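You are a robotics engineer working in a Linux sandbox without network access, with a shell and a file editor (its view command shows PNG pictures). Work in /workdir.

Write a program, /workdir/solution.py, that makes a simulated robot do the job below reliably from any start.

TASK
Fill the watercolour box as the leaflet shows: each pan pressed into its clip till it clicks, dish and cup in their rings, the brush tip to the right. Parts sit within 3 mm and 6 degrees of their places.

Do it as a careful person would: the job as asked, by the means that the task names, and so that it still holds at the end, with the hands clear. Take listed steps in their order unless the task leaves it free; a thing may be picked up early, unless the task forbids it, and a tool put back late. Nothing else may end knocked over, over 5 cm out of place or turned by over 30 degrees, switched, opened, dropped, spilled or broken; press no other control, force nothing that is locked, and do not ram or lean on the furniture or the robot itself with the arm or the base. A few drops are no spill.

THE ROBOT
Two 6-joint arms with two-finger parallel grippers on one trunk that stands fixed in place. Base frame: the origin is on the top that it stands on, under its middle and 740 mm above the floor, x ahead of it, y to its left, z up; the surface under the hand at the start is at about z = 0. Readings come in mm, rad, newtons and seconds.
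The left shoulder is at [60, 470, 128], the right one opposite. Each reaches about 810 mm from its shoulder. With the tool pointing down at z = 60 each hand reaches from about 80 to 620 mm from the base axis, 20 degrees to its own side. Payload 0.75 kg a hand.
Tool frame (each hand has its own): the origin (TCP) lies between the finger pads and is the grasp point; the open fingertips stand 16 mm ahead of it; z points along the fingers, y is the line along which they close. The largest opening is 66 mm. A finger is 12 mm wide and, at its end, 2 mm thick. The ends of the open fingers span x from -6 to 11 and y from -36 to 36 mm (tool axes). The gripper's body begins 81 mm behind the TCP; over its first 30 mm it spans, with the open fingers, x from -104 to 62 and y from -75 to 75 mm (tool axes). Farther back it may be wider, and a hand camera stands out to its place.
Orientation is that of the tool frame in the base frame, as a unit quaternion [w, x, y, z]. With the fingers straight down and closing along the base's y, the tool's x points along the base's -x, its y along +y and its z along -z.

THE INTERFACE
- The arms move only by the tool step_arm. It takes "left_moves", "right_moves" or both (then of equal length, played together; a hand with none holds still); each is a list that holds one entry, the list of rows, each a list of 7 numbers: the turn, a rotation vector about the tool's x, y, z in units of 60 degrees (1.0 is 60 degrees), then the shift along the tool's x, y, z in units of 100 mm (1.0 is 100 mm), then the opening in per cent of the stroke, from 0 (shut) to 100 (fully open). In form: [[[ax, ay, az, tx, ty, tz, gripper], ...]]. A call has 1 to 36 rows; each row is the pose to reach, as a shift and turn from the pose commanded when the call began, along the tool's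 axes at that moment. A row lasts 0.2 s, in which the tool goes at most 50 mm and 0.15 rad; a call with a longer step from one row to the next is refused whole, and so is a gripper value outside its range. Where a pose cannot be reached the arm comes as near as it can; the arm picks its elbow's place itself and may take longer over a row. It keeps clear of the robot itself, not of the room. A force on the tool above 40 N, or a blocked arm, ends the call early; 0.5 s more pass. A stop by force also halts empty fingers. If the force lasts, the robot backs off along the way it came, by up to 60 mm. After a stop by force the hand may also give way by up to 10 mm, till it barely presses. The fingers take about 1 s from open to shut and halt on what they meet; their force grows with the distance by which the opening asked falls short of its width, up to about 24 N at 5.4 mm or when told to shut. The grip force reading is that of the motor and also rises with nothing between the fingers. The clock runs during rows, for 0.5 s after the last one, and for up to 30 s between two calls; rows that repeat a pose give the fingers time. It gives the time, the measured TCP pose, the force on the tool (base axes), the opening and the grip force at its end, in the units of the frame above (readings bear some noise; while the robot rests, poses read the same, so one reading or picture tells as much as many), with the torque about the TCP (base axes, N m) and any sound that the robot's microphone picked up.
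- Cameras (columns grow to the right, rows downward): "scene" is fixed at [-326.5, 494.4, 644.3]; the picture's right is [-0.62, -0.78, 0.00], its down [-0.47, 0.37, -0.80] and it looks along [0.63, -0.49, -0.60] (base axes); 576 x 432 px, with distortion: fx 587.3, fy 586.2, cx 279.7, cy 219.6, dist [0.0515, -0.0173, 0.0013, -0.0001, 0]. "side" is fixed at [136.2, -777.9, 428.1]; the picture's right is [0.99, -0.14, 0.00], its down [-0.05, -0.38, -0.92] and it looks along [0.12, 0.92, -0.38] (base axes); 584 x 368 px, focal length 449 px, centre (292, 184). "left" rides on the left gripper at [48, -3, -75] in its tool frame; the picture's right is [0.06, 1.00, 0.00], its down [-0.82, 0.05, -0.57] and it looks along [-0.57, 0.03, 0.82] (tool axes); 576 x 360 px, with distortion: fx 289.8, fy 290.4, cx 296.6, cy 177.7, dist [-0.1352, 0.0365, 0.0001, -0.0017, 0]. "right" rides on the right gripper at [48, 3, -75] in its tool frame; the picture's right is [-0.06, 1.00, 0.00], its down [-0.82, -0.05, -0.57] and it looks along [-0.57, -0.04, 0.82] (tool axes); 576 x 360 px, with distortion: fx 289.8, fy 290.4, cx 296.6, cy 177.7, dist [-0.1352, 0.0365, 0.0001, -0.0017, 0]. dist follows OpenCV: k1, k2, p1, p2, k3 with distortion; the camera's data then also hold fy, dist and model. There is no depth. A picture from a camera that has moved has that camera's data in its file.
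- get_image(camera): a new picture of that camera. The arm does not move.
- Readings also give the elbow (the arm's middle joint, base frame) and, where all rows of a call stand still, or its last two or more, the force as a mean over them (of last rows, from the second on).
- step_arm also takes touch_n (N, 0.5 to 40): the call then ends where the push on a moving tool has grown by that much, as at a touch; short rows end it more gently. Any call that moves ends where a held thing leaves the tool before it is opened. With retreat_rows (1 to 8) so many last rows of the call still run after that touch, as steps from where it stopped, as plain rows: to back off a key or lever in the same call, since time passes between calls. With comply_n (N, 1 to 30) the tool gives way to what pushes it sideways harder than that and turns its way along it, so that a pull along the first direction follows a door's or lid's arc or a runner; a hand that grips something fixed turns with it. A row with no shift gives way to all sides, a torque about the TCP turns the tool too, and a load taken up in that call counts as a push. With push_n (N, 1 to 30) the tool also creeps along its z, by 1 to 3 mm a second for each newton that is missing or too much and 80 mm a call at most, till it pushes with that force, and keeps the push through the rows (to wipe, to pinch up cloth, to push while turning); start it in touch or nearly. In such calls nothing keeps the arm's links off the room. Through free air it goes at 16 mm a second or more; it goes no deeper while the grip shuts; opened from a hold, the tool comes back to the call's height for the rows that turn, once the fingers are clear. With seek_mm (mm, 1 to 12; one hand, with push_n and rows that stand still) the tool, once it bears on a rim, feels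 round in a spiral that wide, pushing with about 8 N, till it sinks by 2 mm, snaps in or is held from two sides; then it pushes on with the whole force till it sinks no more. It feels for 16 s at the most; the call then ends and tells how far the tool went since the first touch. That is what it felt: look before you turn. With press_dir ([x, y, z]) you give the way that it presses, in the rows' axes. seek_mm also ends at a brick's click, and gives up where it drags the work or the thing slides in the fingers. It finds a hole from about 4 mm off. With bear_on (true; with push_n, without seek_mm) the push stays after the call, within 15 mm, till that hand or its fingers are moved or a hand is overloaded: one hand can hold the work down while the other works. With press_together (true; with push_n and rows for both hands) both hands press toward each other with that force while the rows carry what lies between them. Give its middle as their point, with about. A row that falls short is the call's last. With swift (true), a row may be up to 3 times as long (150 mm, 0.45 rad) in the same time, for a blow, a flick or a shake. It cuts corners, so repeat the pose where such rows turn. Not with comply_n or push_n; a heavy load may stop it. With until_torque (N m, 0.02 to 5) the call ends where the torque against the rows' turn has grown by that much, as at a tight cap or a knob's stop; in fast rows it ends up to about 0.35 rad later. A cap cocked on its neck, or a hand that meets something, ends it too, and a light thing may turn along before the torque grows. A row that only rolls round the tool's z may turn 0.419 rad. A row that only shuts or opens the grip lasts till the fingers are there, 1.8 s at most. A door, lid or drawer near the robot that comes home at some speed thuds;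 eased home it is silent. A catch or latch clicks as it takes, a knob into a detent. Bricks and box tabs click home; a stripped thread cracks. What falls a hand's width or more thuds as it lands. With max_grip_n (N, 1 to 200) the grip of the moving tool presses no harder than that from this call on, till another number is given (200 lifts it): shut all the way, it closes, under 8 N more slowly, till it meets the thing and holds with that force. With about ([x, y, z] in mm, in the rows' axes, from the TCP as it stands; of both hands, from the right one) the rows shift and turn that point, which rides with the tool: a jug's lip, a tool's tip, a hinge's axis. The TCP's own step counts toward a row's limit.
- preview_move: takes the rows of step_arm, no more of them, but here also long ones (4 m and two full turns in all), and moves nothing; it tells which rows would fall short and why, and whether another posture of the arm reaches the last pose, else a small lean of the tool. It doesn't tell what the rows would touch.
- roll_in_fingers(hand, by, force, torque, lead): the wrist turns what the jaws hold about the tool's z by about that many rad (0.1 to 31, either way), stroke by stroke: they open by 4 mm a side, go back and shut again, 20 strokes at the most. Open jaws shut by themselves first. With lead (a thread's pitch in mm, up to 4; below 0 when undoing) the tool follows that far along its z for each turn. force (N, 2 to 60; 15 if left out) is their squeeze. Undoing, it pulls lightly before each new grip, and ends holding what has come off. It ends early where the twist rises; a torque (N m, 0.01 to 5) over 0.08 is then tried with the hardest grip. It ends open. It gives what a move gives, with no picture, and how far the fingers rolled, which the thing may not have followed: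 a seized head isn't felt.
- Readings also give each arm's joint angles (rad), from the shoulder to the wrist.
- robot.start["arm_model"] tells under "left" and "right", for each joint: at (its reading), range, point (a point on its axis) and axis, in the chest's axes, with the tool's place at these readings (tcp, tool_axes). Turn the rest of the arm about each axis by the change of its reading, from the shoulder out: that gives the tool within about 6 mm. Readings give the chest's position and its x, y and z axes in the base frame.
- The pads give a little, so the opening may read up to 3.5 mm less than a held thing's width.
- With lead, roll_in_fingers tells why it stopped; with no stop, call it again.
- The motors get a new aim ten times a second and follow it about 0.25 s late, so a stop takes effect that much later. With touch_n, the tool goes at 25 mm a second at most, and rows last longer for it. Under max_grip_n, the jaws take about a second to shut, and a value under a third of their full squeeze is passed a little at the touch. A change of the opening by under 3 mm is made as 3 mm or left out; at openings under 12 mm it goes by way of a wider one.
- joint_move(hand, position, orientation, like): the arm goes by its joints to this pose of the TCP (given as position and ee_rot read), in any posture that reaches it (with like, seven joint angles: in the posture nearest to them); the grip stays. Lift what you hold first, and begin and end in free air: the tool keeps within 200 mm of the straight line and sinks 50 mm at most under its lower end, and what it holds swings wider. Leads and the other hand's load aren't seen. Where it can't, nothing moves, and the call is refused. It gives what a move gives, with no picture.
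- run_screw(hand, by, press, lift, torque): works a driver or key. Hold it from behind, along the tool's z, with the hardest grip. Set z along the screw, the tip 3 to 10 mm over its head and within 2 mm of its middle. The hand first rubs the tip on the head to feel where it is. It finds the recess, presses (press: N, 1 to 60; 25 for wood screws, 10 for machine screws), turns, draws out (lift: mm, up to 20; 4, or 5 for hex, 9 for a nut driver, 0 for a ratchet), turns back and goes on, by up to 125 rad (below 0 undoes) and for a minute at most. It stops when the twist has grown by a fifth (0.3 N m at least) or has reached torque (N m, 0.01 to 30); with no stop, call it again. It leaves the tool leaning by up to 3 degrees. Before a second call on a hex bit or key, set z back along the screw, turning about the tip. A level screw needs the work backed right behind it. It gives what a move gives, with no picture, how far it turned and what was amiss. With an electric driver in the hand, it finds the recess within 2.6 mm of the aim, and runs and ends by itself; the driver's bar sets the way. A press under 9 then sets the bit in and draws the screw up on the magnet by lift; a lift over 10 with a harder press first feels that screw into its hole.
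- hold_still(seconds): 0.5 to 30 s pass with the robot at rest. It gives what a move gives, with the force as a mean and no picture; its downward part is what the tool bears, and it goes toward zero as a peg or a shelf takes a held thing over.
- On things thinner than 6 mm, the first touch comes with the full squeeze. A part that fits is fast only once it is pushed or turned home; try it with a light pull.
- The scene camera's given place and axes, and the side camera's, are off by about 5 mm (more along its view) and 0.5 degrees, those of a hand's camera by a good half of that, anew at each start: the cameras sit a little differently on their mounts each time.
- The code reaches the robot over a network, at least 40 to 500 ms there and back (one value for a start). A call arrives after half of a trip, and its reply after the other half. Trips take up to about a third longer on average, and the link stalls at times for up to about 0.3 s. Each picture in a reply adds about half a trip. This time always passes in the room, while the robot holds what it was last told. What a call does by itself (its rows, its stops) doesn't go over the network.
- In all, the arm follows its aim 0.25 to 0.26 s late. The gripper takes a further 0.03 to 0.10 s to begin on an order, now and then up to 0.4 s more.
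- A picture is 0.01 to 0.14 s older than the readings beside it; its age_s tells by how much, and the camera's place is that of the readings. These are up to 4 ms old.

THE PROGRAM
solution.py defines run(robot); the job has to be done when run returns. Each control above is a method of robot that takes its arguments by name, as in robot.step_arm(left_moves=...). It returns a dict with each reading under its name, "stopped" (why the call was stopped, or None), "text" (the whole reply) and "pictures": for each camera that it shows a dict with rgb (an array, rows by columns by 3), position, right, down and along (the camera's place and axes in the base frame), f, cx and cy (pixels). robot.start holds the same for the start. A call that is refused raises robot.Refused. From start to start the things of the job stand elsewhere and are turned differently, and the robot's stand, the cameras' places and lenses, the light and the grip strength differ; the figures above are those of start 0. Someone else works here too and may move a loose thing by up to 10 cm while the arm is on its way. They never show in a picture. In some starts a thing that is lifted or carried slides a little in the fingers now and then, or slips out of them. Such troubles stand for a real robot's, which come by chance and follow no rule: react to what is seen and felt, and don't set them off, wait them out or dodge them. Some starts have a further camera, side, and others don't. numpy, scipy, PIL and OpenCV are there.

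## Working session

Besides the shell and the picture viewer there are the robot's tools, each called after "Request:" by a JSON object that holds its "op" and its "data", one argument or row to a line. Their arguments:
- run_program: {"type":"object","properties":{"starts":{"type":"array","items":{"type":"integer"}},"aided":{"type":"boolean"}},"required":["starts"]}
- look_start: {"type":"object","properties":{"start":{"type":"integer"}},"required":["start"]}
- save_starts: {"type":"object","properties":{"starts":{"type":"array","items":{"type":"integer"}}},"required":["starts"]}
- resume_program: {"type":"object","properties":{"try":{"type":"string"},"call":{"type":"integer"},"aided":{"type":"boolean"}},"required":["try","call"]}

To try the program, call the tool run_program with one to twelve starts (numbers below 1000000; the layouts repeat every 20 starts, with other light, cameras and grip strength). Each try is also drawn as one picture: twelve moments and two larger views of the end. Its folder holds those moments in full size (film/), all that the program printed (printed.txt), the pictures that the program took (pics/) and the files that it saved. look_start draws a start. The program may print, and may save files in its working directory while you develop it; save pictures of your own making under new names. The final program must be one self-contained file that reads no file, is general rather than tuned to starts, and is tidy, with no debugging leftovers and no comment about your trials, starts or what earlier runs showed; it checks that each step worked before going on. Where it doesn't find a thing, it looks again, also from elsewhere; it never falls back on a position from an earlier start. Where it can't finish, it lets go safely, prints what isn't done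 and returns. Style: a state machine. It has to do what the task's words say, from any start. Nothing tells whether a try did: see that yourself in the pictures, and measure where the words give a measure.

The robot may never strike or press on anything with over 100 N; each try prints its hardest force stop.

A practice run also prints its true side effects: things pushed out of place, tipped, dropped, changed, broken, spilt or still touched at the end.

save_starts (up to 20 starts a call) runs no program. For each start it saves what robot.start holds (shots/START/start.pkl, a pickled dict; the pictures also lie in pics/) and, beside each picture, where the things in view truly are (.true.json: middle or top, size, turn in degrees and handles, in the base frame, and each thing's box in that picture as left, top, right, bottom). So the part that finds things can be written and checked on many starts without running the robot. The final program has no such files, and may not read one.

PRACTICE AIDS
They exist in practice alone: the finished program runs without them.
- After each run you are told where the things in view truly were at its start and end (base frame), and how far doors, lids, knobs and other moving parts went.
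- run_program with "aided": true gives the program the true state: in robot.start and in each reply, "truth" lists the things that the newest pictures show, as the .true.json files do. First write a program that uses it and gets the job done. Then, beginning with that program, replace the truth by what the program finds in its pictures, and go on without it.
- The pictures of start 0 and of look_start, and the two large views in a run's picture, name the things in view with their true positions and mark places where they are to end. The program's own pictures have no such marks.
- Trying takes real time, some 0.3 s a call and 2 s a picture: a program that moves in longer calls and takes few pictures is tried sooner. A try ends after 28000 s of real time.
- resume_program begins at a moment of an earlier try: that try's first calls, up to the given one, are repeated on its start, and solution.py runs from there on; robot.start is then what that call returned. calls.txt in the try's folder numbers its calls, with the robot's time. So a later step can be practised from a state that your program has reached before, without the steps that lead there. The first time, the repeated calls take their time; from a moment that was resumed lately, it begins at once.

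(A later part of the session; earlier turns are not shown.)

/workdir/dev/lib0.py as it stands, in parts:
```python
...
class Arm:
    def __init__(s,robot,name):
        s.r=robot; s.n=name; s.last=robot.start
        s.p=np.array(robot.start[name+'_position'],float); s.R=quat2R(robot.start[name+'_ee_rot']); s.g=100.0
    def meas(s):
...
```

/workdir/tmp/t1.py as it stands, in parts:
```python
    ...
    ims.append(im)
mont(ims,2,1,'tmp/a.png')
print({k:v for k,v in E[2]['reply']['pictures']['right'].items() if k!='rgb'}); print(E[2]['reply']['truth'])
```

Request:
{"op": "run_program", "data": {
  "starts": [0,5,12,4],
  "aided": true
}}

```text
start 0: the program ran to its end; ended at 219 s after 246 calls; force stops 0; side effects: none; picture: runs/004_start0/film.png
truly, at the start (base frame, mm): porcelain mixing dish middle [367.0, -177.0, 20.0], turned -154.0 degrees; copper water cup middle [396.0, -259.0, 29.0], turned -153.0 degrees; pocket brush middle [226.0, -246.0, 23.0], turned -90.0 degrees; paint pan middle [323.0, 222.0, 18.0], turned 162.0 degrees; paint pan middle [254.0, 241.0, 18.0], turned 98.0 degrees; paint pan middle [427.0, 192.0, 18.0], turned -177.0 degrees; paint pan middle [191.0, 162.0, 18.0], turned -88.0 degrees; paint pan middle [381.0, 291.0, 18.0], turned 77.0 degrees; paint pan middle [375.0, 211.0, 18.0], turned -91.0 degrees; paint pan middle [182.0, 316.0, 18.0], turned -74.0 degrees; paint pan middle [305.0, 263.0, 18.0], turned -93.0 degrees; paint pan middle [189.0, 225.0, 18.0], turned -20.0 degrees; paint pan middle [270.0, 150.0, 18.0], turned -79.0 degrees; enamel paint box middle [295.0, 10.0, 20.0], turned -90.0 degrees; watercolour ware board middle [320.0, 10.0, 12.0], turned -90.0 degrees; watercolour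 box leaflet middle [590.0, 62.0, 133.0], turned -86.0 degrees
truly, at the end (base frame, mm): porcelain mixing dish middle [367.0, -177.0, 20.0], turned -154.0 degrees; copper water cup middle [396.0, -259.0, 29.0], turned -153.0 degrees; pocket brush middle [226.0, -246.0, 23.0], turned -90.0 degrees; paint pan middle [323.0, 222.0, 18.0], turned 162.0 degrees; paint pan middle [254.0, 241.0, 18.0], turned 98.0 degrees; paint pan middle [427.0, 192.0, 18.0], turned -177.0 degrees; paint pan middle [191.0, 162.0, 18.0], turned -88.0 degrees; paint pan middle [381.0, 291.0, 18.0], turned 77.0 degrees; paint pan middle [375.0, 211.0, 18.0], turned -91.0 degrees; paint pan middle [182.0, 316.0, 18.0], turned -74.0 degrees; paint pan middle [305.0, 263.0, 18.0], turned -93.0 degrees; paint pan middle [189.0, 225.0, 18.0], turned -20.0 degrees; paint pan middle [270.0, 150.0, 18.0], turned -79.0 degrees; enamel paint box middle [295.0, 10.0, 20.0], turned -90.0 degrees
 0.5 -5.8] [-0.18  0.72 -0.3 ] F [3.2, 4.6, -1.1] w 66.0 t 185.4 stop None [] 1.18
right cmd [340.  -51.2  82. ] err [-4.5 -0.8 -0.3] [-0.01  0.26  0.21] F [-3.4, -4.9, -1.2] w 66.0 t 186.4 stop None [] 1.0
right cmd [346.2 -52.4  78.6] err [-4.7 -1.6  1.3] [-0.19  0.26  0.29] F [-3.8, -6.3, -0.8] w 66.0 t 187.4 stop None [] 1.06
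right cmd [339.6 -48.9  76.9] err [ 1.3 -1.8  2.4] [ 0.17  0.12 -0.65] F [0.8, 1.5, 1.1] w 66.0 t 188.8 stop None [] 1.44
right cmd [361.3 -54.4  71.4] err [-1.9 -2.   1.5] [ 0.4   0.01 -0.54] F [-4.8, -5.4, -0.6] w 66.0 t 189.6 stop None [] 0.92
right cmd [361.3 -54.4 151.4] err [ -0.7  -0.9 -10.1] [-0.93  1.03  0.31] F [-0.2, 0.9, -2.4] w 66.0 t 190.8 stop None [] 1.4
right cmd [ 250. -400.  230.] err [ 0.8  1.4 -1.8] [ 1.15 -0.34  0.46] F [3.2, 1.4, 2.7] w 66.0 t 194.0 stop None [] 2.85
left cmd [250. 400. 230.] err [-2.4 -0.9 -1.3] [-0.23 -0.34 -0.11] F [0.2, 0.6, -1.2] w 66.0 t 195.4 stop None [] 1.46
left cmd [250. 400. 230.] err [-2.8 -0.9 -1.5] [-0.11 -0.11 -0.11] F [-1.9, 0.3, -0.6] w 53.0 t 197.2 stop None [] 1.69
left cmd [250. 400. 230.] err [-2.3 -0.6 -1.4] [ 0.   -0.34 -0.11] F [0.2, -0.4, 0.3] w 40.0 t 199.2 stop None [] 1.8
left cmd [250. 400. 230.] err [-2.5 -0.5 -1.7] [ 0.11  0.   -0.11] F [-1.8, 0.5, -2.4] w 29.9 t 200.9 stop None [] 1.86
left cmd [250. 400. 230.] err [-2.7 -1.  -1.6] [-0.11  0.   -0.11] F [-0.3, -0.6, -0.4] w 20.0 t 202.7 stop None [] 2.23
left cmd [250. 400. 230.] err [-2.  -0.7 -1.6] [ 0.   -0.23 -0.11] F [0.6, 0.0, -0.8] w 9.9 t 204.5 stop None [] 2.08
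left cmd [250. 400. 230.] err [-2.3 -1.2 -1.7] [-0.23 -0.11 -0.11] F [1.3, -1.3, 0.3] w 0.0 t 206.3 stop None [] 1.81
right cmd [ 250. -400.  230.] err [-0.8  0.3 -2.7] [1.03 0.   0.23] F [1.4, 0.4, 1.1] w 66.0 t 207.9 stop None [] 1.72
right cmd [ 250. -400.  230.] err [-0.7 -0.1 -2.8] [1.03 0.   0.11] F [1.7, 0.2, 0.9] w 53.0 t 209.7 stop None [] 1.91
right cmd [ 250. -400.  230.] err [-1.2 -0.3 -2.6] [1.03 0.   0.23] F [2.1, 2.0, 0.8] w 40.0 t 211.5 stop None [] 1.55
right cmd [ 250. -400.  230.] err [-1.3 -1.4 -2.7] [1.15 0.11 0.23] F [-1.3, -0.6, 0.1] w 29.9 t 213.3 stop None [] 1.96
right cmd [ 250. -400.  230.] err [-1.3 -1.6 -2.7] [1.03 0.11 0.11] F [-0.2, -0.5, 0.4] w 20.0 t 215.1 stop None [] 1.8
right cmd [ 250. -400.  230.] err [-0.5 -1.3 -2.8] [ 1.15 -0.11  0.11] F [2.0, 2.0, 1.4] w 9.9 t 216.8 stop None [] 1.91
right cmd [ 250. -400.  230.] err [-0.7 -1.6 -2.9] [1.03 0.   0.11] F [1.0, -2.2, -0.6] w 0.0 t 218.6 stop None [] 1.71

start 5: the program ran to its end; ended at 215 s after 246 calls; force stops 0; side effects: none; picture: runs/004_start5/film.png
truly, at the start (base frame, mm): porcelain mixing dish middle [453.0, -245.0, 20.0], turned 134.0 degrees; copper water cup middle [413.0, -337.0, 29.0], turned 47.0 degrees; pocket brush middle [226.0, -296.0, 23.0], turned -90.0 degrees; paint pan middle [330.0, 154.0, 18.0], turned 41.0 degrees; paint pan middle [235.0, 213.0, 18.0], turned -88.0 degrees; paint pan middle [425.0, 51.0, 18.0], turned -95.0 degrees; paint pan middle [194.0, 106.0, 18.0], turned -111.0 degrees; paint pan middle [435.0, 291.0, 18.0], turned 103.0 degrees; paint pan middle [449.0, 147.0, 18.0], turned -160.0 degrees; paint pan middle [252.0, 319.0, 13.0], turned -152.0 degrees; paint pan middle [345.0, 224.0,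 18.0], turned 121.0 degrees; paint pan middle [194.0, 164.0, 18.0], turned -160.0 degrees; paint pan middle [305.0, 109.0, 18.0], turned -90.0 degrees; enamel paint box middle [295.0, -40.0, 20.0], turned -90.0 degrees; watercolour ware board middle [320.0, -40.0, 12.0], turned -90.0 degrees; watercolour box leaflet middle [609.0, -40.0, 133.0], turned -90.0 degrees
truly, at the end (base frame, mm): porcelain mixing dish middle [453.0, -245.0, 20.0], turned 134.0 degrees; copper water cup middle [413.0, -337.0, 29.0], turned 47.0 degrees; pocket brush middle [226.0, -296.0, 23.0], turned -90.0 degrees; paint pan middle [330.0, 154.0, 18.0], turned 41.0 degrees; paint pan middle [235.0, 213.0, 18.0], turned -88.0 degrees; paint pan middle [425.0, 51.0, 18.0], turned -95.0 degrees; paint pan middle [194.0, 106.0, 18.0], turned -111.0 degrees; paint pan middle [435.0, 291.0, 18.0], turned 103.0 degrees; paint pan middle [449.0, 147.0, 18.0], turned -160.0 degrees; paint pan middle [252.0, 319.0, 13.0], turned -152.0 degrees; paint pan middle [345.0, 224.0, 18.0], turned 121.0 degrees; paint pan middle [194.0, 164.0, 18.0], turned -160.0 degrees; paint pan middle [305.0, 109.0, 18.0], turned -90.0 degrees; enamel paint box middle [295.0, -40.0, 20.0], turned -90.0 degrees; watercolour ware board middle [320.0, -40.0, 12.0], turned -90.0 degrees
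.2] [-0.11  0.95 -0.1 ] F [3.7, 4.6, -1.5] w 66.0 t 182.2 stop None [] 1.17
right cmd [ 340.8 -106.6   69.4] err [-1.2 -3.3 -6. ] [-0.18  0.54  0.12] F [1.4, -0.5, -2.6] w 66.0 t 183.2 stop None [] 0.95
right cmd [ 338.  -103.1   70.6] err [-1.2 -3.9 -6.8] [-0.71  1.11 -0.33] F [0.5, 0.0, -2.1] w 66.0 t 184.2 stop None [] 1.0
right cmd [ 336.2 -101.1   68. ] err [-0.9 -3.2  0.6] [ 0.07  0.33 -0.15] F [-3.3, -3.8, -1.4] w 66.0 t 185.6 stop None [] 1.25
right cmd [349.2 -97.9  68. ] err [-4.9  0.5  1. ] [0.28 0.18 0.21] F [-4.0, -3.9, -0.2] w 66.0 t 186.4 stop None [] 0.85
right cmd [349.2 -97.9 148. ] err [ -3.3   0.8 -10.2] [-0.69  1.    0.2 ] F [-0.1, 0.3, -2.2] w 66.0 t 187.5 stop None [] 1.22
right cmd [ 250. -400.  230.] err [-1.7  0.5 -0.6] [ 1.03 -0.11  0.57] F [2.7, 1.5, 1.5] w 66.0 t 190.7 stop None [] 3.83
left cmd [250. 400. 230.] err [-1.8 -2.  -1.7] [-0.34  0.   -0.11] F [0.0, -0.7, 0.6] w 66.0 t 192.1 stop None [] 2.04
left cmd [250. 400. 230.] err [-1.6 -2.1 -1.7] [-0.34 -0.11 -0.11] F [1.5, -1.2, 0.8] w 53.0 t 193.8 stop None [] 1.63
left cmd [250. 400. 230.] err [-1.3 -2.2 -1.7] [-0.46 -0.23 -0.11] F [0.8, -1.8, 1.3] w 40.0 t 195.6 stop None [] 1.39
left cmd [250. 400. 230.] err [-1.3 -1.5 -1.6] [-0.34 -0.23 -0.11] F [-0.5, 0.9, -0.6] w 30.0 t 197.3 stop None [] 2.24
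left cmd [250. 400. 230.] err [-1.7 -2.5 -1.4] [-0.57 -0.11 -0.11] F [1.4, -1.1, 0.4] w 20.0 t 199.1 stop None [] 1.88
left cmd [250. 400. 230.] err [-1.5 -2.  -1.6] [-0.46 -0.11 -0.11] F [0.3, 0.0, -0.4] w 10.0 t 200.8 stop None [] 1.74
left cmd [250. 400. 230.] err [-1.7 -1.3 -1.7] [-0.34 -0.11 -0.11] F [-1.4, 0.7, -1.1] w 0.0 t 202.6 stop None [] 1.85
right cmd [ 250. -400.  230.] err [-2.8 -0.3 -1.1] [1.03 0.   0.34] F [1.0, 0.8, 0.6] w 66.0 t 204.1 stop None [] 1.76
right cmd [ 250. -400.  230.] err [-3.9 -0.7 -1. ] [0.92 0.34 0.23] F [0.1, 0.2, -0.2] w 53.0 t 205.9 stop None [] 2.01
right cmd [ 250. -400.  230.] err [-3.5 -0.7 -1. ] [0.92 0.23 0.  ] F [2.1, 1.5, 0.5] w 40.0 t 207.6 stop None [] 1.73
right cmd [ 250. -400.  230.] err [-3.2 -0.9 -1.2] [0.92 0.11 0.  ] F [1.8, 1.0, 1.1] w 30.0 t 209.4 stop None [] 1.96
right cmd [ 250. -400.  230.] err [-3.2 -1.  -1.1] [1.26 0.23 0.  ] F [-0.3, 1.1, 1.0] w 20.0 t 211.1 stop None [] 2.16
right cmd [ 250. -400.  230.] err [-3.3 -1.7 -1.2] [1.03 0.23 0.  ] F [-0.6, -0.2, -0.4] w 10.0 t 212.9 stop None [] 1.69
right cmd [ 250. -400.  230.] err [-3.  -1.6 -1.2] [ 1.03  0.11 -0.11] F [2.0, 0.3, 0.6] w 0.0 t 214.6 stop None [] 1.7

start 12: the program ran to its end; ended at 284 s after 246 calls; force stops 0; side effects: none; picture: runs/004_start12/film.png
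truly, at the start (base frame, mm): porcelain mixing dish middle [365.0, -151.0, 20.0], turned -176.0 degrees; copper water cup middle [271.0, -328.0, 29.0], turned -5.0 degrees; pocket brush middle [175.0, -247.0, 23.0], turned -90.0 degrees; paint pan middle [255.0, 211.0, 18.0], turned -86.0 degrees; paint pan middle [185.0, 263.0, 18.0], turned -88.0 degrees; paint pan middle [365.0, 46.0, 18.0], turned 48.0 degrees; paint pan middle [185.0, 159.0, 18.0], turned -85.0 degrees; paint pan middle [323.0, 278.0, 18.0], turned 35.0 degrees; paint pan middle [364.0, 181.0, 18.0], turned -10.0 degrees; paint pan middle [185.0, 315.0, 18.0], turned -95.0 degrees; paint pan middle [262.0, 247.0, 18.0], turned -94.0 degrees; paint pan middle [185.0, 211.0, 18.0], turned -92.0 degrees; paint pan middle [255.0, 159.0, 18.0], turned -90.0 degrees; enamel paint box middle [245.0, 10.0, 20.0], turned -90.0 degrees; watercolour ware board middle [270.0, 10.0, 12.0], turned -90.0 degrees; watercolour box leaflet middle [536.0, -20.0, 133.0], turned -89.0 degrees
truly, at the end (base frame, mm): porcelain mixing dish middle [365.0, -151.0, 20.0], turned -176.0 degrees; copper water cup middle [271.0, -328.0, 29.0], turned -5.0 degrees; pocket brush middle [175.0, -247.0, 23.0], turned -90.0 degrees; paint pan middle [255.0, 211.0, 18.0], turned -86.0 degrees; paint pan middle [185.0, 263.0, 18.0], turned -88.0 degrees; paint pan middle [365.0, 46.0, 18.0], turned 48.0 degrees; paint pan middle [185.0, 159.0, 18.0], turned -85.0 degrees; paint pan middle [323.0, 278.0, 18.0], turned 35.0 degrees; paint pan middle [364.0, 181.0, 18.0], turned -10.0 degrees; paint pan middle [185.0, 315.0, 18.0], turned -95.0 degrees; paint pan middle [262.0, 247.0, 18.0], turned -94.0 degrees; paint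 pan middle [185.0, 211.0, 18.0], turned -92.0 degrees; paint pan middle [255.0, 159.0, 18.0], turned -90.0 degrees; enamel paint box middle [245.0, 10.0, 20.0], turned -90.0 degrees
  0.1 ] F [0.7, 4.7, -0.9] w 66.0 t 239.9 stop None [] 1.52
right cmd [290.8 -56.6  69.4] err [  1.4  -6.3 -11.3] [-1.73 -0.03  0.06] F [-1.8, -2.3, -1.5] w 66.0 t 241.5 stop None [] 1.42
right cmd [288.  -53.1  70.6] err [  2.8  -5.6 -11.1] [-1.86 -0.25  0.17] F [1.1, 1.1, -0.7] w 66.0 t 242.7 stop None [] 1.59
right cmd [286.2 -51.1  68. ] err [ 3.8 -7.4 -4.5] [-1.32 -0.39 -0.22] F [-2.5, -5.8, -0.9] w 66.0 t 244.7 stop None [] 1.88
right cmd [299.2 -47.9  68. ] err [-0.7 -5.  -4.9] [-1.02 -0.29  0.08] F [-3.2, -4.6, -0.4] w 66.0 t 245.7 stop None [] 1.89
right cmd [299.2 -47.9 148. ] err [  0.8  -3.6 -17.6] [-2.08  0.26  0.45] F [-0.2, -1.0, -2.4] w 66.0 t 247.5 stop None [] 1.72
right cmd [ 250. -400.  230.] err [0.9 1.  2.4] [-0.23 -0.69  0.57] F [2.2, 0.4, 2.3] w 66.0 t 250.9 stop None [] 3.45
left cmd [250. 400. 230.] err [0.7 1.  0.2] [-0.23 -0.34 -0.23] F [-0.1, 1.1, 0.3] w 66.0 t 252.6 stop None [] 1.73
left cmd [250. 400. 230.] err [-0.2  1.3  0.1] [-0.23 -0.23 -0.23] F [-0.4, -0.3, -0.4] w 53.0 t 254.9 stop None [] 2.09
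left cmd [250. 400. 230.] err [-0.1  1.   0.2] [-0.23 -0.23 -0.23] F [-0.9, -0.9, 0.4] w 40.0 t 257.3 stop None [] 2.26
left cmd [250. 400. 230.] err [0.  0.8 0.3] [-0.23 -0.23 -0.34] F [-0.5, -0.8, -0.3] w 30.0 t 259.6 stop None [] 2.34
left cmd [250. 400. 230.] err [ 0.8  1.8 -0.1] [ 0.   -0.23  0.23] F [-1.8, 1.3, 0.1] w 20.0 t 262.0 stop None [] 2.04
left cmd [250. 400. 230.] err [ 0.8  1.6 -0.1] [-0.11 -0.23  0.23] F [-0.7, -0.4, 0.1] w 10.0 t 264.4 stop None [] 1.87
left cmd [250. 400. 230.] err [0.9 1.4 0. ] [-0.23 -0.34  0.23] F [0.1, -0.1, 0.0] w 0.0 t 266.7 stop None [] 1.82
right cmd [ 250. -400.  230.] err [-0.1 -0.1  1.2] [-0.34 -0.46  0.46] F [0.5, 0.3, 0.5] w 66.0 t 268.9 stop None [] 1.6
right cmd [ 250. -400.  230.] err [-0.1 -0.2  1.2] [-0.34 -0.46  0.46] F [2.0, -0.3, 0.8] w 53.0 t 271.2 stop None [] 2.3
right cmd [ 250. -400.  230.] err [-0.5 -0.4  1.1] [-0.34 -0.46  0.46] F [0.9, 0.9, 0.7] w 40.0 t 273.6 stop None [] 1.75
right cmd [ 250. -400.  230.] err [-1.1 -0.7  1.3] [-0.46 -0.23  0.46] F [-0.8, -0.1, -1.4] w 30.0 t 275.9 stop None [] 2.61
right cmd [ 250. -400.  230.] err [-1.1 -0.7  1.4] [-0.46 -0.34  0.46] F [-0.8, -0.3, -0.4] w 20.0 t 278.3 stop None [] 2.1
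right cmd [ 250. -400.  230.] err [-1.  -0.7  1.3] [-0.46 -0.34  0.34] F [-0.3, 0.3, 0.0] w 10.0 t 280.6 stop None [] 1.46
right cmd [ 250. -400.  230.] err [-0.9 -0.8  1.3] [-0.46 -0.34  0.34] F [-1.4, -0.5, 1.0] w 0.0 t 283.0 stop None [] 1.51

start 4: the program ran to its end; ended at 284 s after 246 calls; force stops 0; side effects: none; picture: runs/004_start4/film.png
truly, at the start (base frame, mm): porcelain mixing dish middle [309.0, -170.0, 20.0], turned -110.0 degrees; copper water cup middle [218.0, -251.0, 29.0], turned 77.0 degrees; pocket brush middle [126.0, -246.0, 23.0], turned -90.0 degrees; paint pan middle [267.0, 195.0, 18.0], turned -137.0 degrees; paint pan middle [50.0, 266.0, 6.0], turned -164.0 degrees; paint pan middle [306.0, 102.0, 18.0], turned -23.0 degrees; paint pan middle [83.0, 174.0, 18.0], turned 160.0 degrees; paint pan middle [305.0, 347.0, 18.0], turned 136.0 degrees; paint pan middle [337.0, 218.0, 18.0], turned -43.0 degrees; paint pan middle [140.0, 330.0, 18.0], turned -122.0 degrees; paint pan middle [227.0, 271.0, 18.0], turned -81.0 degrees; paint pan middle [135.0, 211.0, 18.0], turned -92.0 degrees; paint pan middle [206.0, 175.0, 18.0], turned 22.0 degrees; watercolour ware board middle [220.0, 10.0, 12.0], turned -90.0 degrees; enamel paint box middle [195.0, 10.0, 20.0], turned -90.0 degrees; watercolour box leaflet middle [507.0, -68.0, 133.0], turned -89.0 degrees
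truly, at the end (base frame, mm): porcelain mixing dish middle [309.0, -170.0, 20.0], turned -110.0 degrees; copper water cup middle [218.0, -251.0, 29.0], turned 77.0 degrees; pocket brush middle [126.0, -246.0, 23.0], turned -90.0 degrees; paint pan middle [267.0, 195.0, 18.0], turned -137.0 degrees; paint pan middle [50.0, 266.0, 6.0], turned -164.0 degrees; paint pan middle [306.0, 102.0, 18.0], turned -23.0 degrees; paint pan middle [83.0, 174.0, 18.0], turned 160.0 degrees; paint pan middle [305.0, 347.0, 18.0], turned 136.0 degrees; paint pan middle [337.0, 218.0, 18.0], turned -43.0 degrees; paint pan middle [140.0, 330.0, 18.0], turned -122.0 degrees; paint pan middle [227.0, 271.0, 18.0], turned -81.0 degrees; paint pan middle [135.0, 211.0, 18.0], turned -92.0 degrees; paint pan middle [206.0, 175.0, 18.0], turned 22.0 degrees; watercolour box leaflet middle [507.0, -68.0, 133.0], turned -89.0 degrees
 err [ 2.5 -1.5  0.7] [ 0.41 -0.14  0.19] F [1.7, 2.6, -0.4] w 66.0 t 240.7 stop None [] 1.61
right cmd [223.9 -52.9  68.8] err [-1.5 -0.2 -2.5] [-0.47 -0.18  0.09] F [2.5, 6.8, -0.2] w 66.0 t 242.2 stop None [] 1.44
right cmd [230.9 -52.2  68. ] err [-2.4 -3.1 -1.7] [-0.23 -0.48 -0.09] F [-2.1, -1.7, -0.6] w 66.0 t 243.4 stop None [] 1.6
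right cmd [235.6 -49.3  74.7] err [-2.7 -3.9 -3.6] [-0.66  0.13  0.19] F [-2.9, -2.7, -1.6] w 66.0 t 245.4 stop None [] 1.82
right cmd [238.6 -58.2  68. ] err [ 1.1 -0.2 -2.9] [-0.33  0.21 -0.07] F [3.1, 4.9, -1.4] w 66.0 t 246.4 stop None [] 1.28
right cmd [238.6 -58.2 148. ] err [-0.4 -3.6 -7.6] [-0.83  0.33  0.34] F [0.1, 0.2, -3.4] w 66.0 t 248.1 stop None [] 1.62
right cmd [ 250. -400.  230.] err [-2.9 -0.2 -3.3] [1.15 0.23 0.69] F [0.8, 0.8, -1.0] w 66.0 t 251.6 stop None [] 3.98
left cmd [250. 400. 230.] err [ 0.  -0.3  1.5] [ 0.11 -0.34  0.  ] F [-0.7, -1.1, -0.2] w 66.0 t 253.2 stop None [] 1.88
left cmd [250. 400. 230.] err [ 0.  -0.2  1.5] [ 0.11 -0.34  0.  ] F [-0.8, 0.3, 0.6] w 53.0 t 255.5 stop None [] 2.45
left cmd [250. 400. 230.] err [0.  0.  1.4] [ 0.23 -0.34  0.  ] F [-0.3, -0.6, 0.2] w 40.0 t 257.8 stop None [] 2.54
left cmd [250. 400. 230.] err [0.  0.1 1.3] [ 0.23 -0.34  0.11] F [1.1, 1.2, 0.6] w 30.0 t 260.1 stop None [] 1.91
left cmd [250. 400. 230.] err [-0.5 -0.5  1.3] [ 0.11 -0.11  0.  ] F [-1.0, 1.1, -1.0] w 20.0 t 262.5 stop None [] 1.97
left cmd [250. 400. 230.] err [-0.5 -0.2  1.3] [ 0.23 -0.11  0.  ] F [-0.4, -0.1, -0.3] w 10.0 t 264.9 stop None [] 1.83
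left cmd [250. 400. 230.] err [ 0.3 -0.5  1.3] [ 0.   -0.46  0.  ] F [-0.1, 0.2, 0.4] w 0.0 t 267.3 stop None [] 2.33
right cmd [ 250. -400.  230.] err [-3.5 -0.9 -2.4] [1.15 0.23 0.46] F [0.1, 0.4, -0.5] w 66.0 t 269.4 stop None [] 2.49
right cmd [ 250. -400.  230.] err [-3.3 -1.  -2.4] [1.15 0.11 0.23] F [2.1, 0.0, 1.2] w 53.0 t 271.9 stop None [] 2.66
right cmd [ 250. -400.  230.] err [-3.4 -1.  -2.4] [1.26 0.23 0.  ] F [1.9, 1.3, 0.1] w 40.0 t 274.3 stop None [] 1.85
right cmd [ 250. -400.  230.] err [-3.2 -1.2 -2.4] [1.26 0.11 0.  ] F [2.0, -0.1, 0.3] w 30.0 t 276.7 stop None [] 2.03
right cmd [ 250. -400.  230.] err [-3.1 -2.1 -2.1] [1.03 0.11 0.  ] F [-0.2, -0.6, -1.1] w 20.0 t 279.0 stop None [] 2.41
right cmd [ 250. -400.  230.] err [-3.4 -1.4 -1.9] [1.15 0.23 0.  ] F [0.9, 1.0, 0.6] w 10.0 t 281.3 stop None [] 1.83
right cmd [ 250. -400.  230.] err [-3.3 -1.5 -2. ] [1.15 0.23 0.  ] F [1.8, 1.5, 1.4] w 0.0 t 283.6 stop None [] 2.28
```

```bash
ls /workdir/runs
```

```text
002_start11
003_start11
004_start0
004_start12
004_start4
004_start5
```

```bash
cd /workdir; cat > dev/kin.py <<'E'
import numpy as np
from scipy.spatial.transform import Rotation as Rot
J6=[0,1,3,4,5,6]
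def rotv(w):
    return Rot.from_rotvec(w).as_matrix()
class Kin:
    def __init__(s,start,name):
        m=start['arm_model'][name]
        s.at=np.array(m['at'])[J6]; s.range=np.array(m['range'])[J6]
        C=np.array(start['chest axes'],float).T; c=np.array(start['chest position'],float)
        C=np.eye(3); c=np.array([0,0,128.])
        s.point=np.array(m['point'])[J6]@C.T+c; a=np.array(m['axis'])[J6]@C.T; s.axis=a/np.linalg.norm(a,axis=1)[:,None]
        s.tcp=C@np.array(m['tcp'])+c
        u,_,vt=np.linalg.svd(C@np.array(m['tool_axes']).T); s.R=u@vt
    def fk(s,q,jac=False):
        R=np.eye(3); t=np.zeros(3); P=[];A=[]
        for i in range(6):
            P.append(R@s.point[i]+t); A.append(R@s.axis[i])
            Ri=rotv(s.axis[i]*(q[i]-s.at[i]))
            t=t+R@(s.point[i]-Ri@s.point[i]); R=R@Ri
        p=R@s.tcp+t; Rt=R@s.R
        if not jac: return p,Rt
        A=np.array(A);P=np.array(P)
        return p,Rt,np.r_[np.cross(A,p-P).T,A.T],P
    def ik(s,p,R,q):
        q=np.array(q,float)
        for _ in range(30):
            pp,RR,J,_=s.fk(q,True)
            e=np.r_[p-pp,200*Rot.from_matrix(R@RR.T).as_rotvec()]
            if abs(e).max()<1e-3: break
            J=J*np.array([1,1,1,200,200,200])[:,None]
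            d=np.linalg.solve(J.T@J+1.0*np.eye(6),J.T@e); q+=d/max(1,abs(d).max()/.3)
        return q
def quat2R(q): return Rot.from_quat([q[1],q[2],q[3],q[0]]).as_matrix()
E
cat > tmp/t3.py <<'E'
import sys; sys.path[:0]=['dev','tmp']
from cam import *; from kin import *
import matplotlib; matplotlib.use('Agg'); import matplotlib.pyplot as plt
fig,ax=plt.subplots(6,4,figsize=(20,16))
for c,(run,arm) in enumerate([('004_start0','left'),('004_start12','left'),('004_start5','right'),('004_start12','right')]):
    L=pickle.load(open(f'runs/{run}/log.pkl','rb')); K=Kin(L[0]['reply'],arm)
    Q=[];QC=[];FE=[];TAU=[]
    for e in L:
        if e['kind']=='move' and e['arm']==arm:
            r=e['reply']; q=np.array(r[arm+'_joint angles'])[J6]
            p,R,J,_=K.fk(q,True); FE.append(np.r_[p-r[arm+'_position'],np.degrees(Rot.from_matrix(R@quat2R(r[arm+'_ee_rot']).T).as_rotvec())])
            Q.append(K.ik(np.array(r[arm+'_position']),quat2R(r[arm+'_ee_rot']),q)); QC.append(K.ik(e['p'],e['R'],q))
            TAU.append(J.T@np.r_[np.array(r[arm+'_force'])/1000,r[arm+'_ft_torque']])
    Q,QC,FE,TAU=map(np.array,(Q,QC,FE,TAU))
    print(run,arm,'fk err',FE.mean(0).round(2),FE.std(0).round(2))
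    for j in range(6):
        ax[j,c].scatter(np.arcsinh(np.diff(Q[:,j])*1000/3),1000*(QC-Q)[1:,j],c=np.arange(len(Q)-1),s=12); ax[j,c].grid(); ax[j,c].set_title(f'{run} {arm} j{j}')
        A=np.c_[(QC-Q)[:,j],np.ones(len(Q))]; k=np.linalg.lstsq(A,TAU[:,j],rcond=None)[0]
        print('   tau fit',j,k.round(2),(TAU[:,j]-A@k).std().round(3))
plt.tight_layout(); plt.savefig('tmp/a.png',dpi=85)
E
python3 tmp/t3.py
```

```text
Traceback (most recent call last):
  File "/workdir/tmp/t3.py", line 3, in <module>
    import matplotlib; matplotlib.use('Agg'); import matplotlib.pyplot as plt
    ^^^^^^^^^^^^^^^^^
ModuleNotFoundError: No module named 'matplotlib'
```

View /workdir/tmp/a.png

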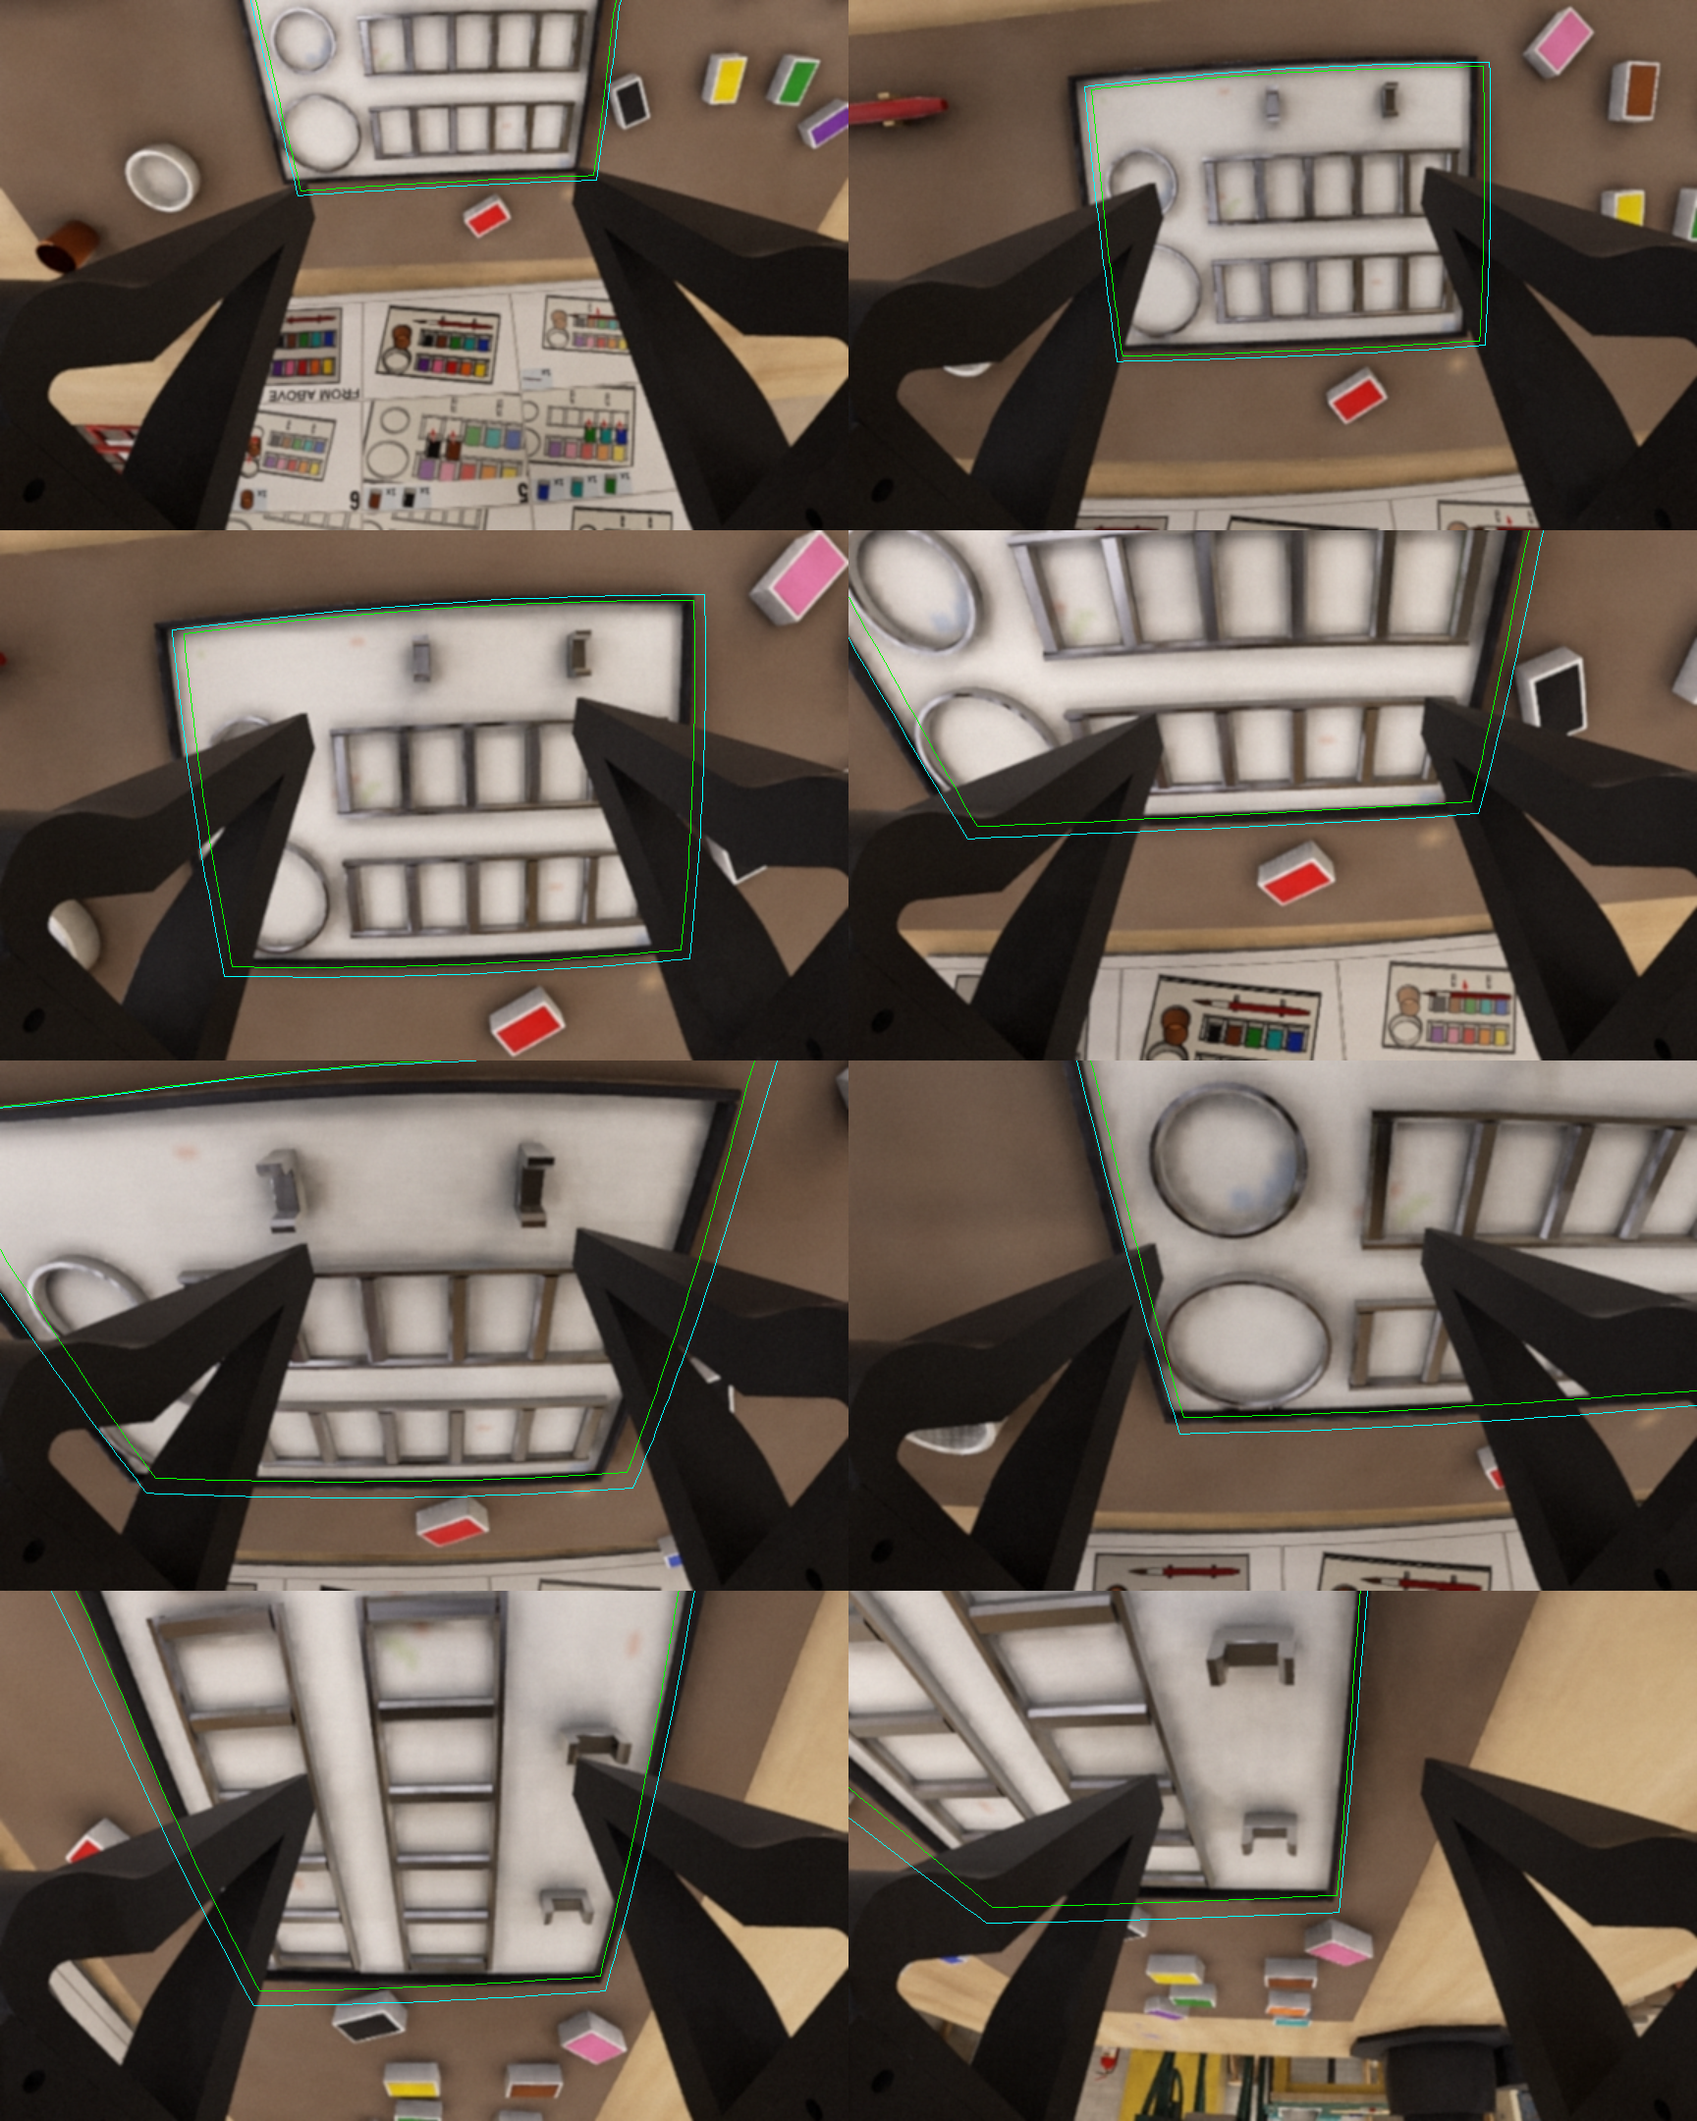

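```bash
cd /workdir; cat > tmp/plot.py <<'E'
import cv2,numpy as np
def scatter(x,y,title='',w=380,h=210,line=False,c=None):
    im=np.full((h,w,3),255,np.uint8); x=np.asarray(x,float); y=np.asarray(y,float)
    x0,x1,y0,y1=x.min(),x.max()+1e-9,y.min(),y.max()+1e-9
    X=(35+(x-x0)/(x1-x0)*(w-45)).astype(int); Y=(h-18-(y-y0)/(y1-y0)*(h-36)).astype(int)
    if y0<0<y1: yy=int(h-18+y0/(y1-y0)*(h-36)); cv2.line(im,(35,yy),(w,yy),(200,200,200))
    if x0<0<x1: xx=int(35-x0/(x1-x0)*(w-45)); cv2.line(im,(xx,0),(xx,h),(200,200,200))
    for i,(a,b) in enumerate(zip(X,Y)):
        t=i/len(X) if c is None else c[i]
        cv2.circle(im,(a,b),2,(int(255*(1-t)),0,int(255*t)),-1)
    if line: cv2.polylines(im,[np.c_[X,Y].astype(np.int32)],False,(150,150,150))
    for s,p in((f'{y1:.1f}',(0,22)),(f'{y0:.1f}',(0,h-18)),(f'{x0:.1f}',(30,h-3)),(f'{x1:.1f}',(w-45,h-3)),(title,(60,11))): cv2.putText(im,s,p,0,.4,(0,0,0))
    return im
E
sed -i 's/^import matplotlib.*/from plot import scatter; from mont import mont/; s/^fig,ax=.*/ims={}/; s/ax\[j,c\].scatter(\(.*\),c=np.arange.*/ims[j,c]=scatter(\1,f"{run} {arm} j{j}")/; s/^plt.tight.*/mont([ims[j,c] for j in range(6) for c in range(4)],4,1,"tmp\/a.png")/' tmp/t3.py; rm tmp/a.png; python3 tmp/t3.py
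```

```text
004_start0 left fk err [ 0.    0.02  0.06 -0.02  0.01  0.  ] [0.26 0.23 0.34 0.06 0.06 0.06]
   tau fit 0 [-11.77   0.03] 0.225
   tau fit 1 [8.31 0.29] 0.491
   tau fit 2 [-103.83    0.26] 1.04
   tau fit 3 [-2.93  0.03] 0.132
   tau fit 4 [15.94  0.16] 0.898
   tau fit 5 [-5.56 -0.03] 0.044
004_start12 left fk err [ 0.03  0.01 -0.02 -0.01  0.01  0.01] [0.31 0.23 0.33 0.06 0.06 0.06]
   tau fit 0 [-30.25   0.05] 0.266
   tau fit 1 [3.38 0.25] 0.447
   tau fit 2 [-1.4602e+02  1.2000e-01] 0.749
   tau fit 3 [-5.92  0.07] 0.143
   tau fit 4 [29.11  0.17] 0.894
   tau fit 5 [-4.08 -0.01] 0.051
004_start5 right fk err [ 0.    0.    0.02 -0.    0.   -0.  ] [0.32 0.23 0.33 0.06 0.06 0.07]
   tau fit 0 [-7.91  0.06] 0.301
   tau fit 1 [-8.75  0.25] 0.435
   tau fit 2 [-115.23   -0.36] 1.011
   tau fit 3 [-4.18 -0.04] 0.107
   tau fit 4 [-4.51  0.09] 0.834
   tau fit 5 [-3.53  0.  ] 0.043
004_start12 right fk err [ 0.02 -0.02  0.04 -0.01  0.01  0.  ] [0.3  0.25 0.36 0.08 0.07 0.07]
   tau fit 0 [-2.189e+01  2.000e-02] 0.239
   tau fit 1 [-3.32  0.22] 0.413
   tau fit 2 [-147.98   -0.34] 0.804
   tau fit 3 [-1.51  0.02] 0.14
   tau fit 4 [3.61 0.11] 0.922
   tau fit 5 [-6.12 -0.05] 0.043
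```

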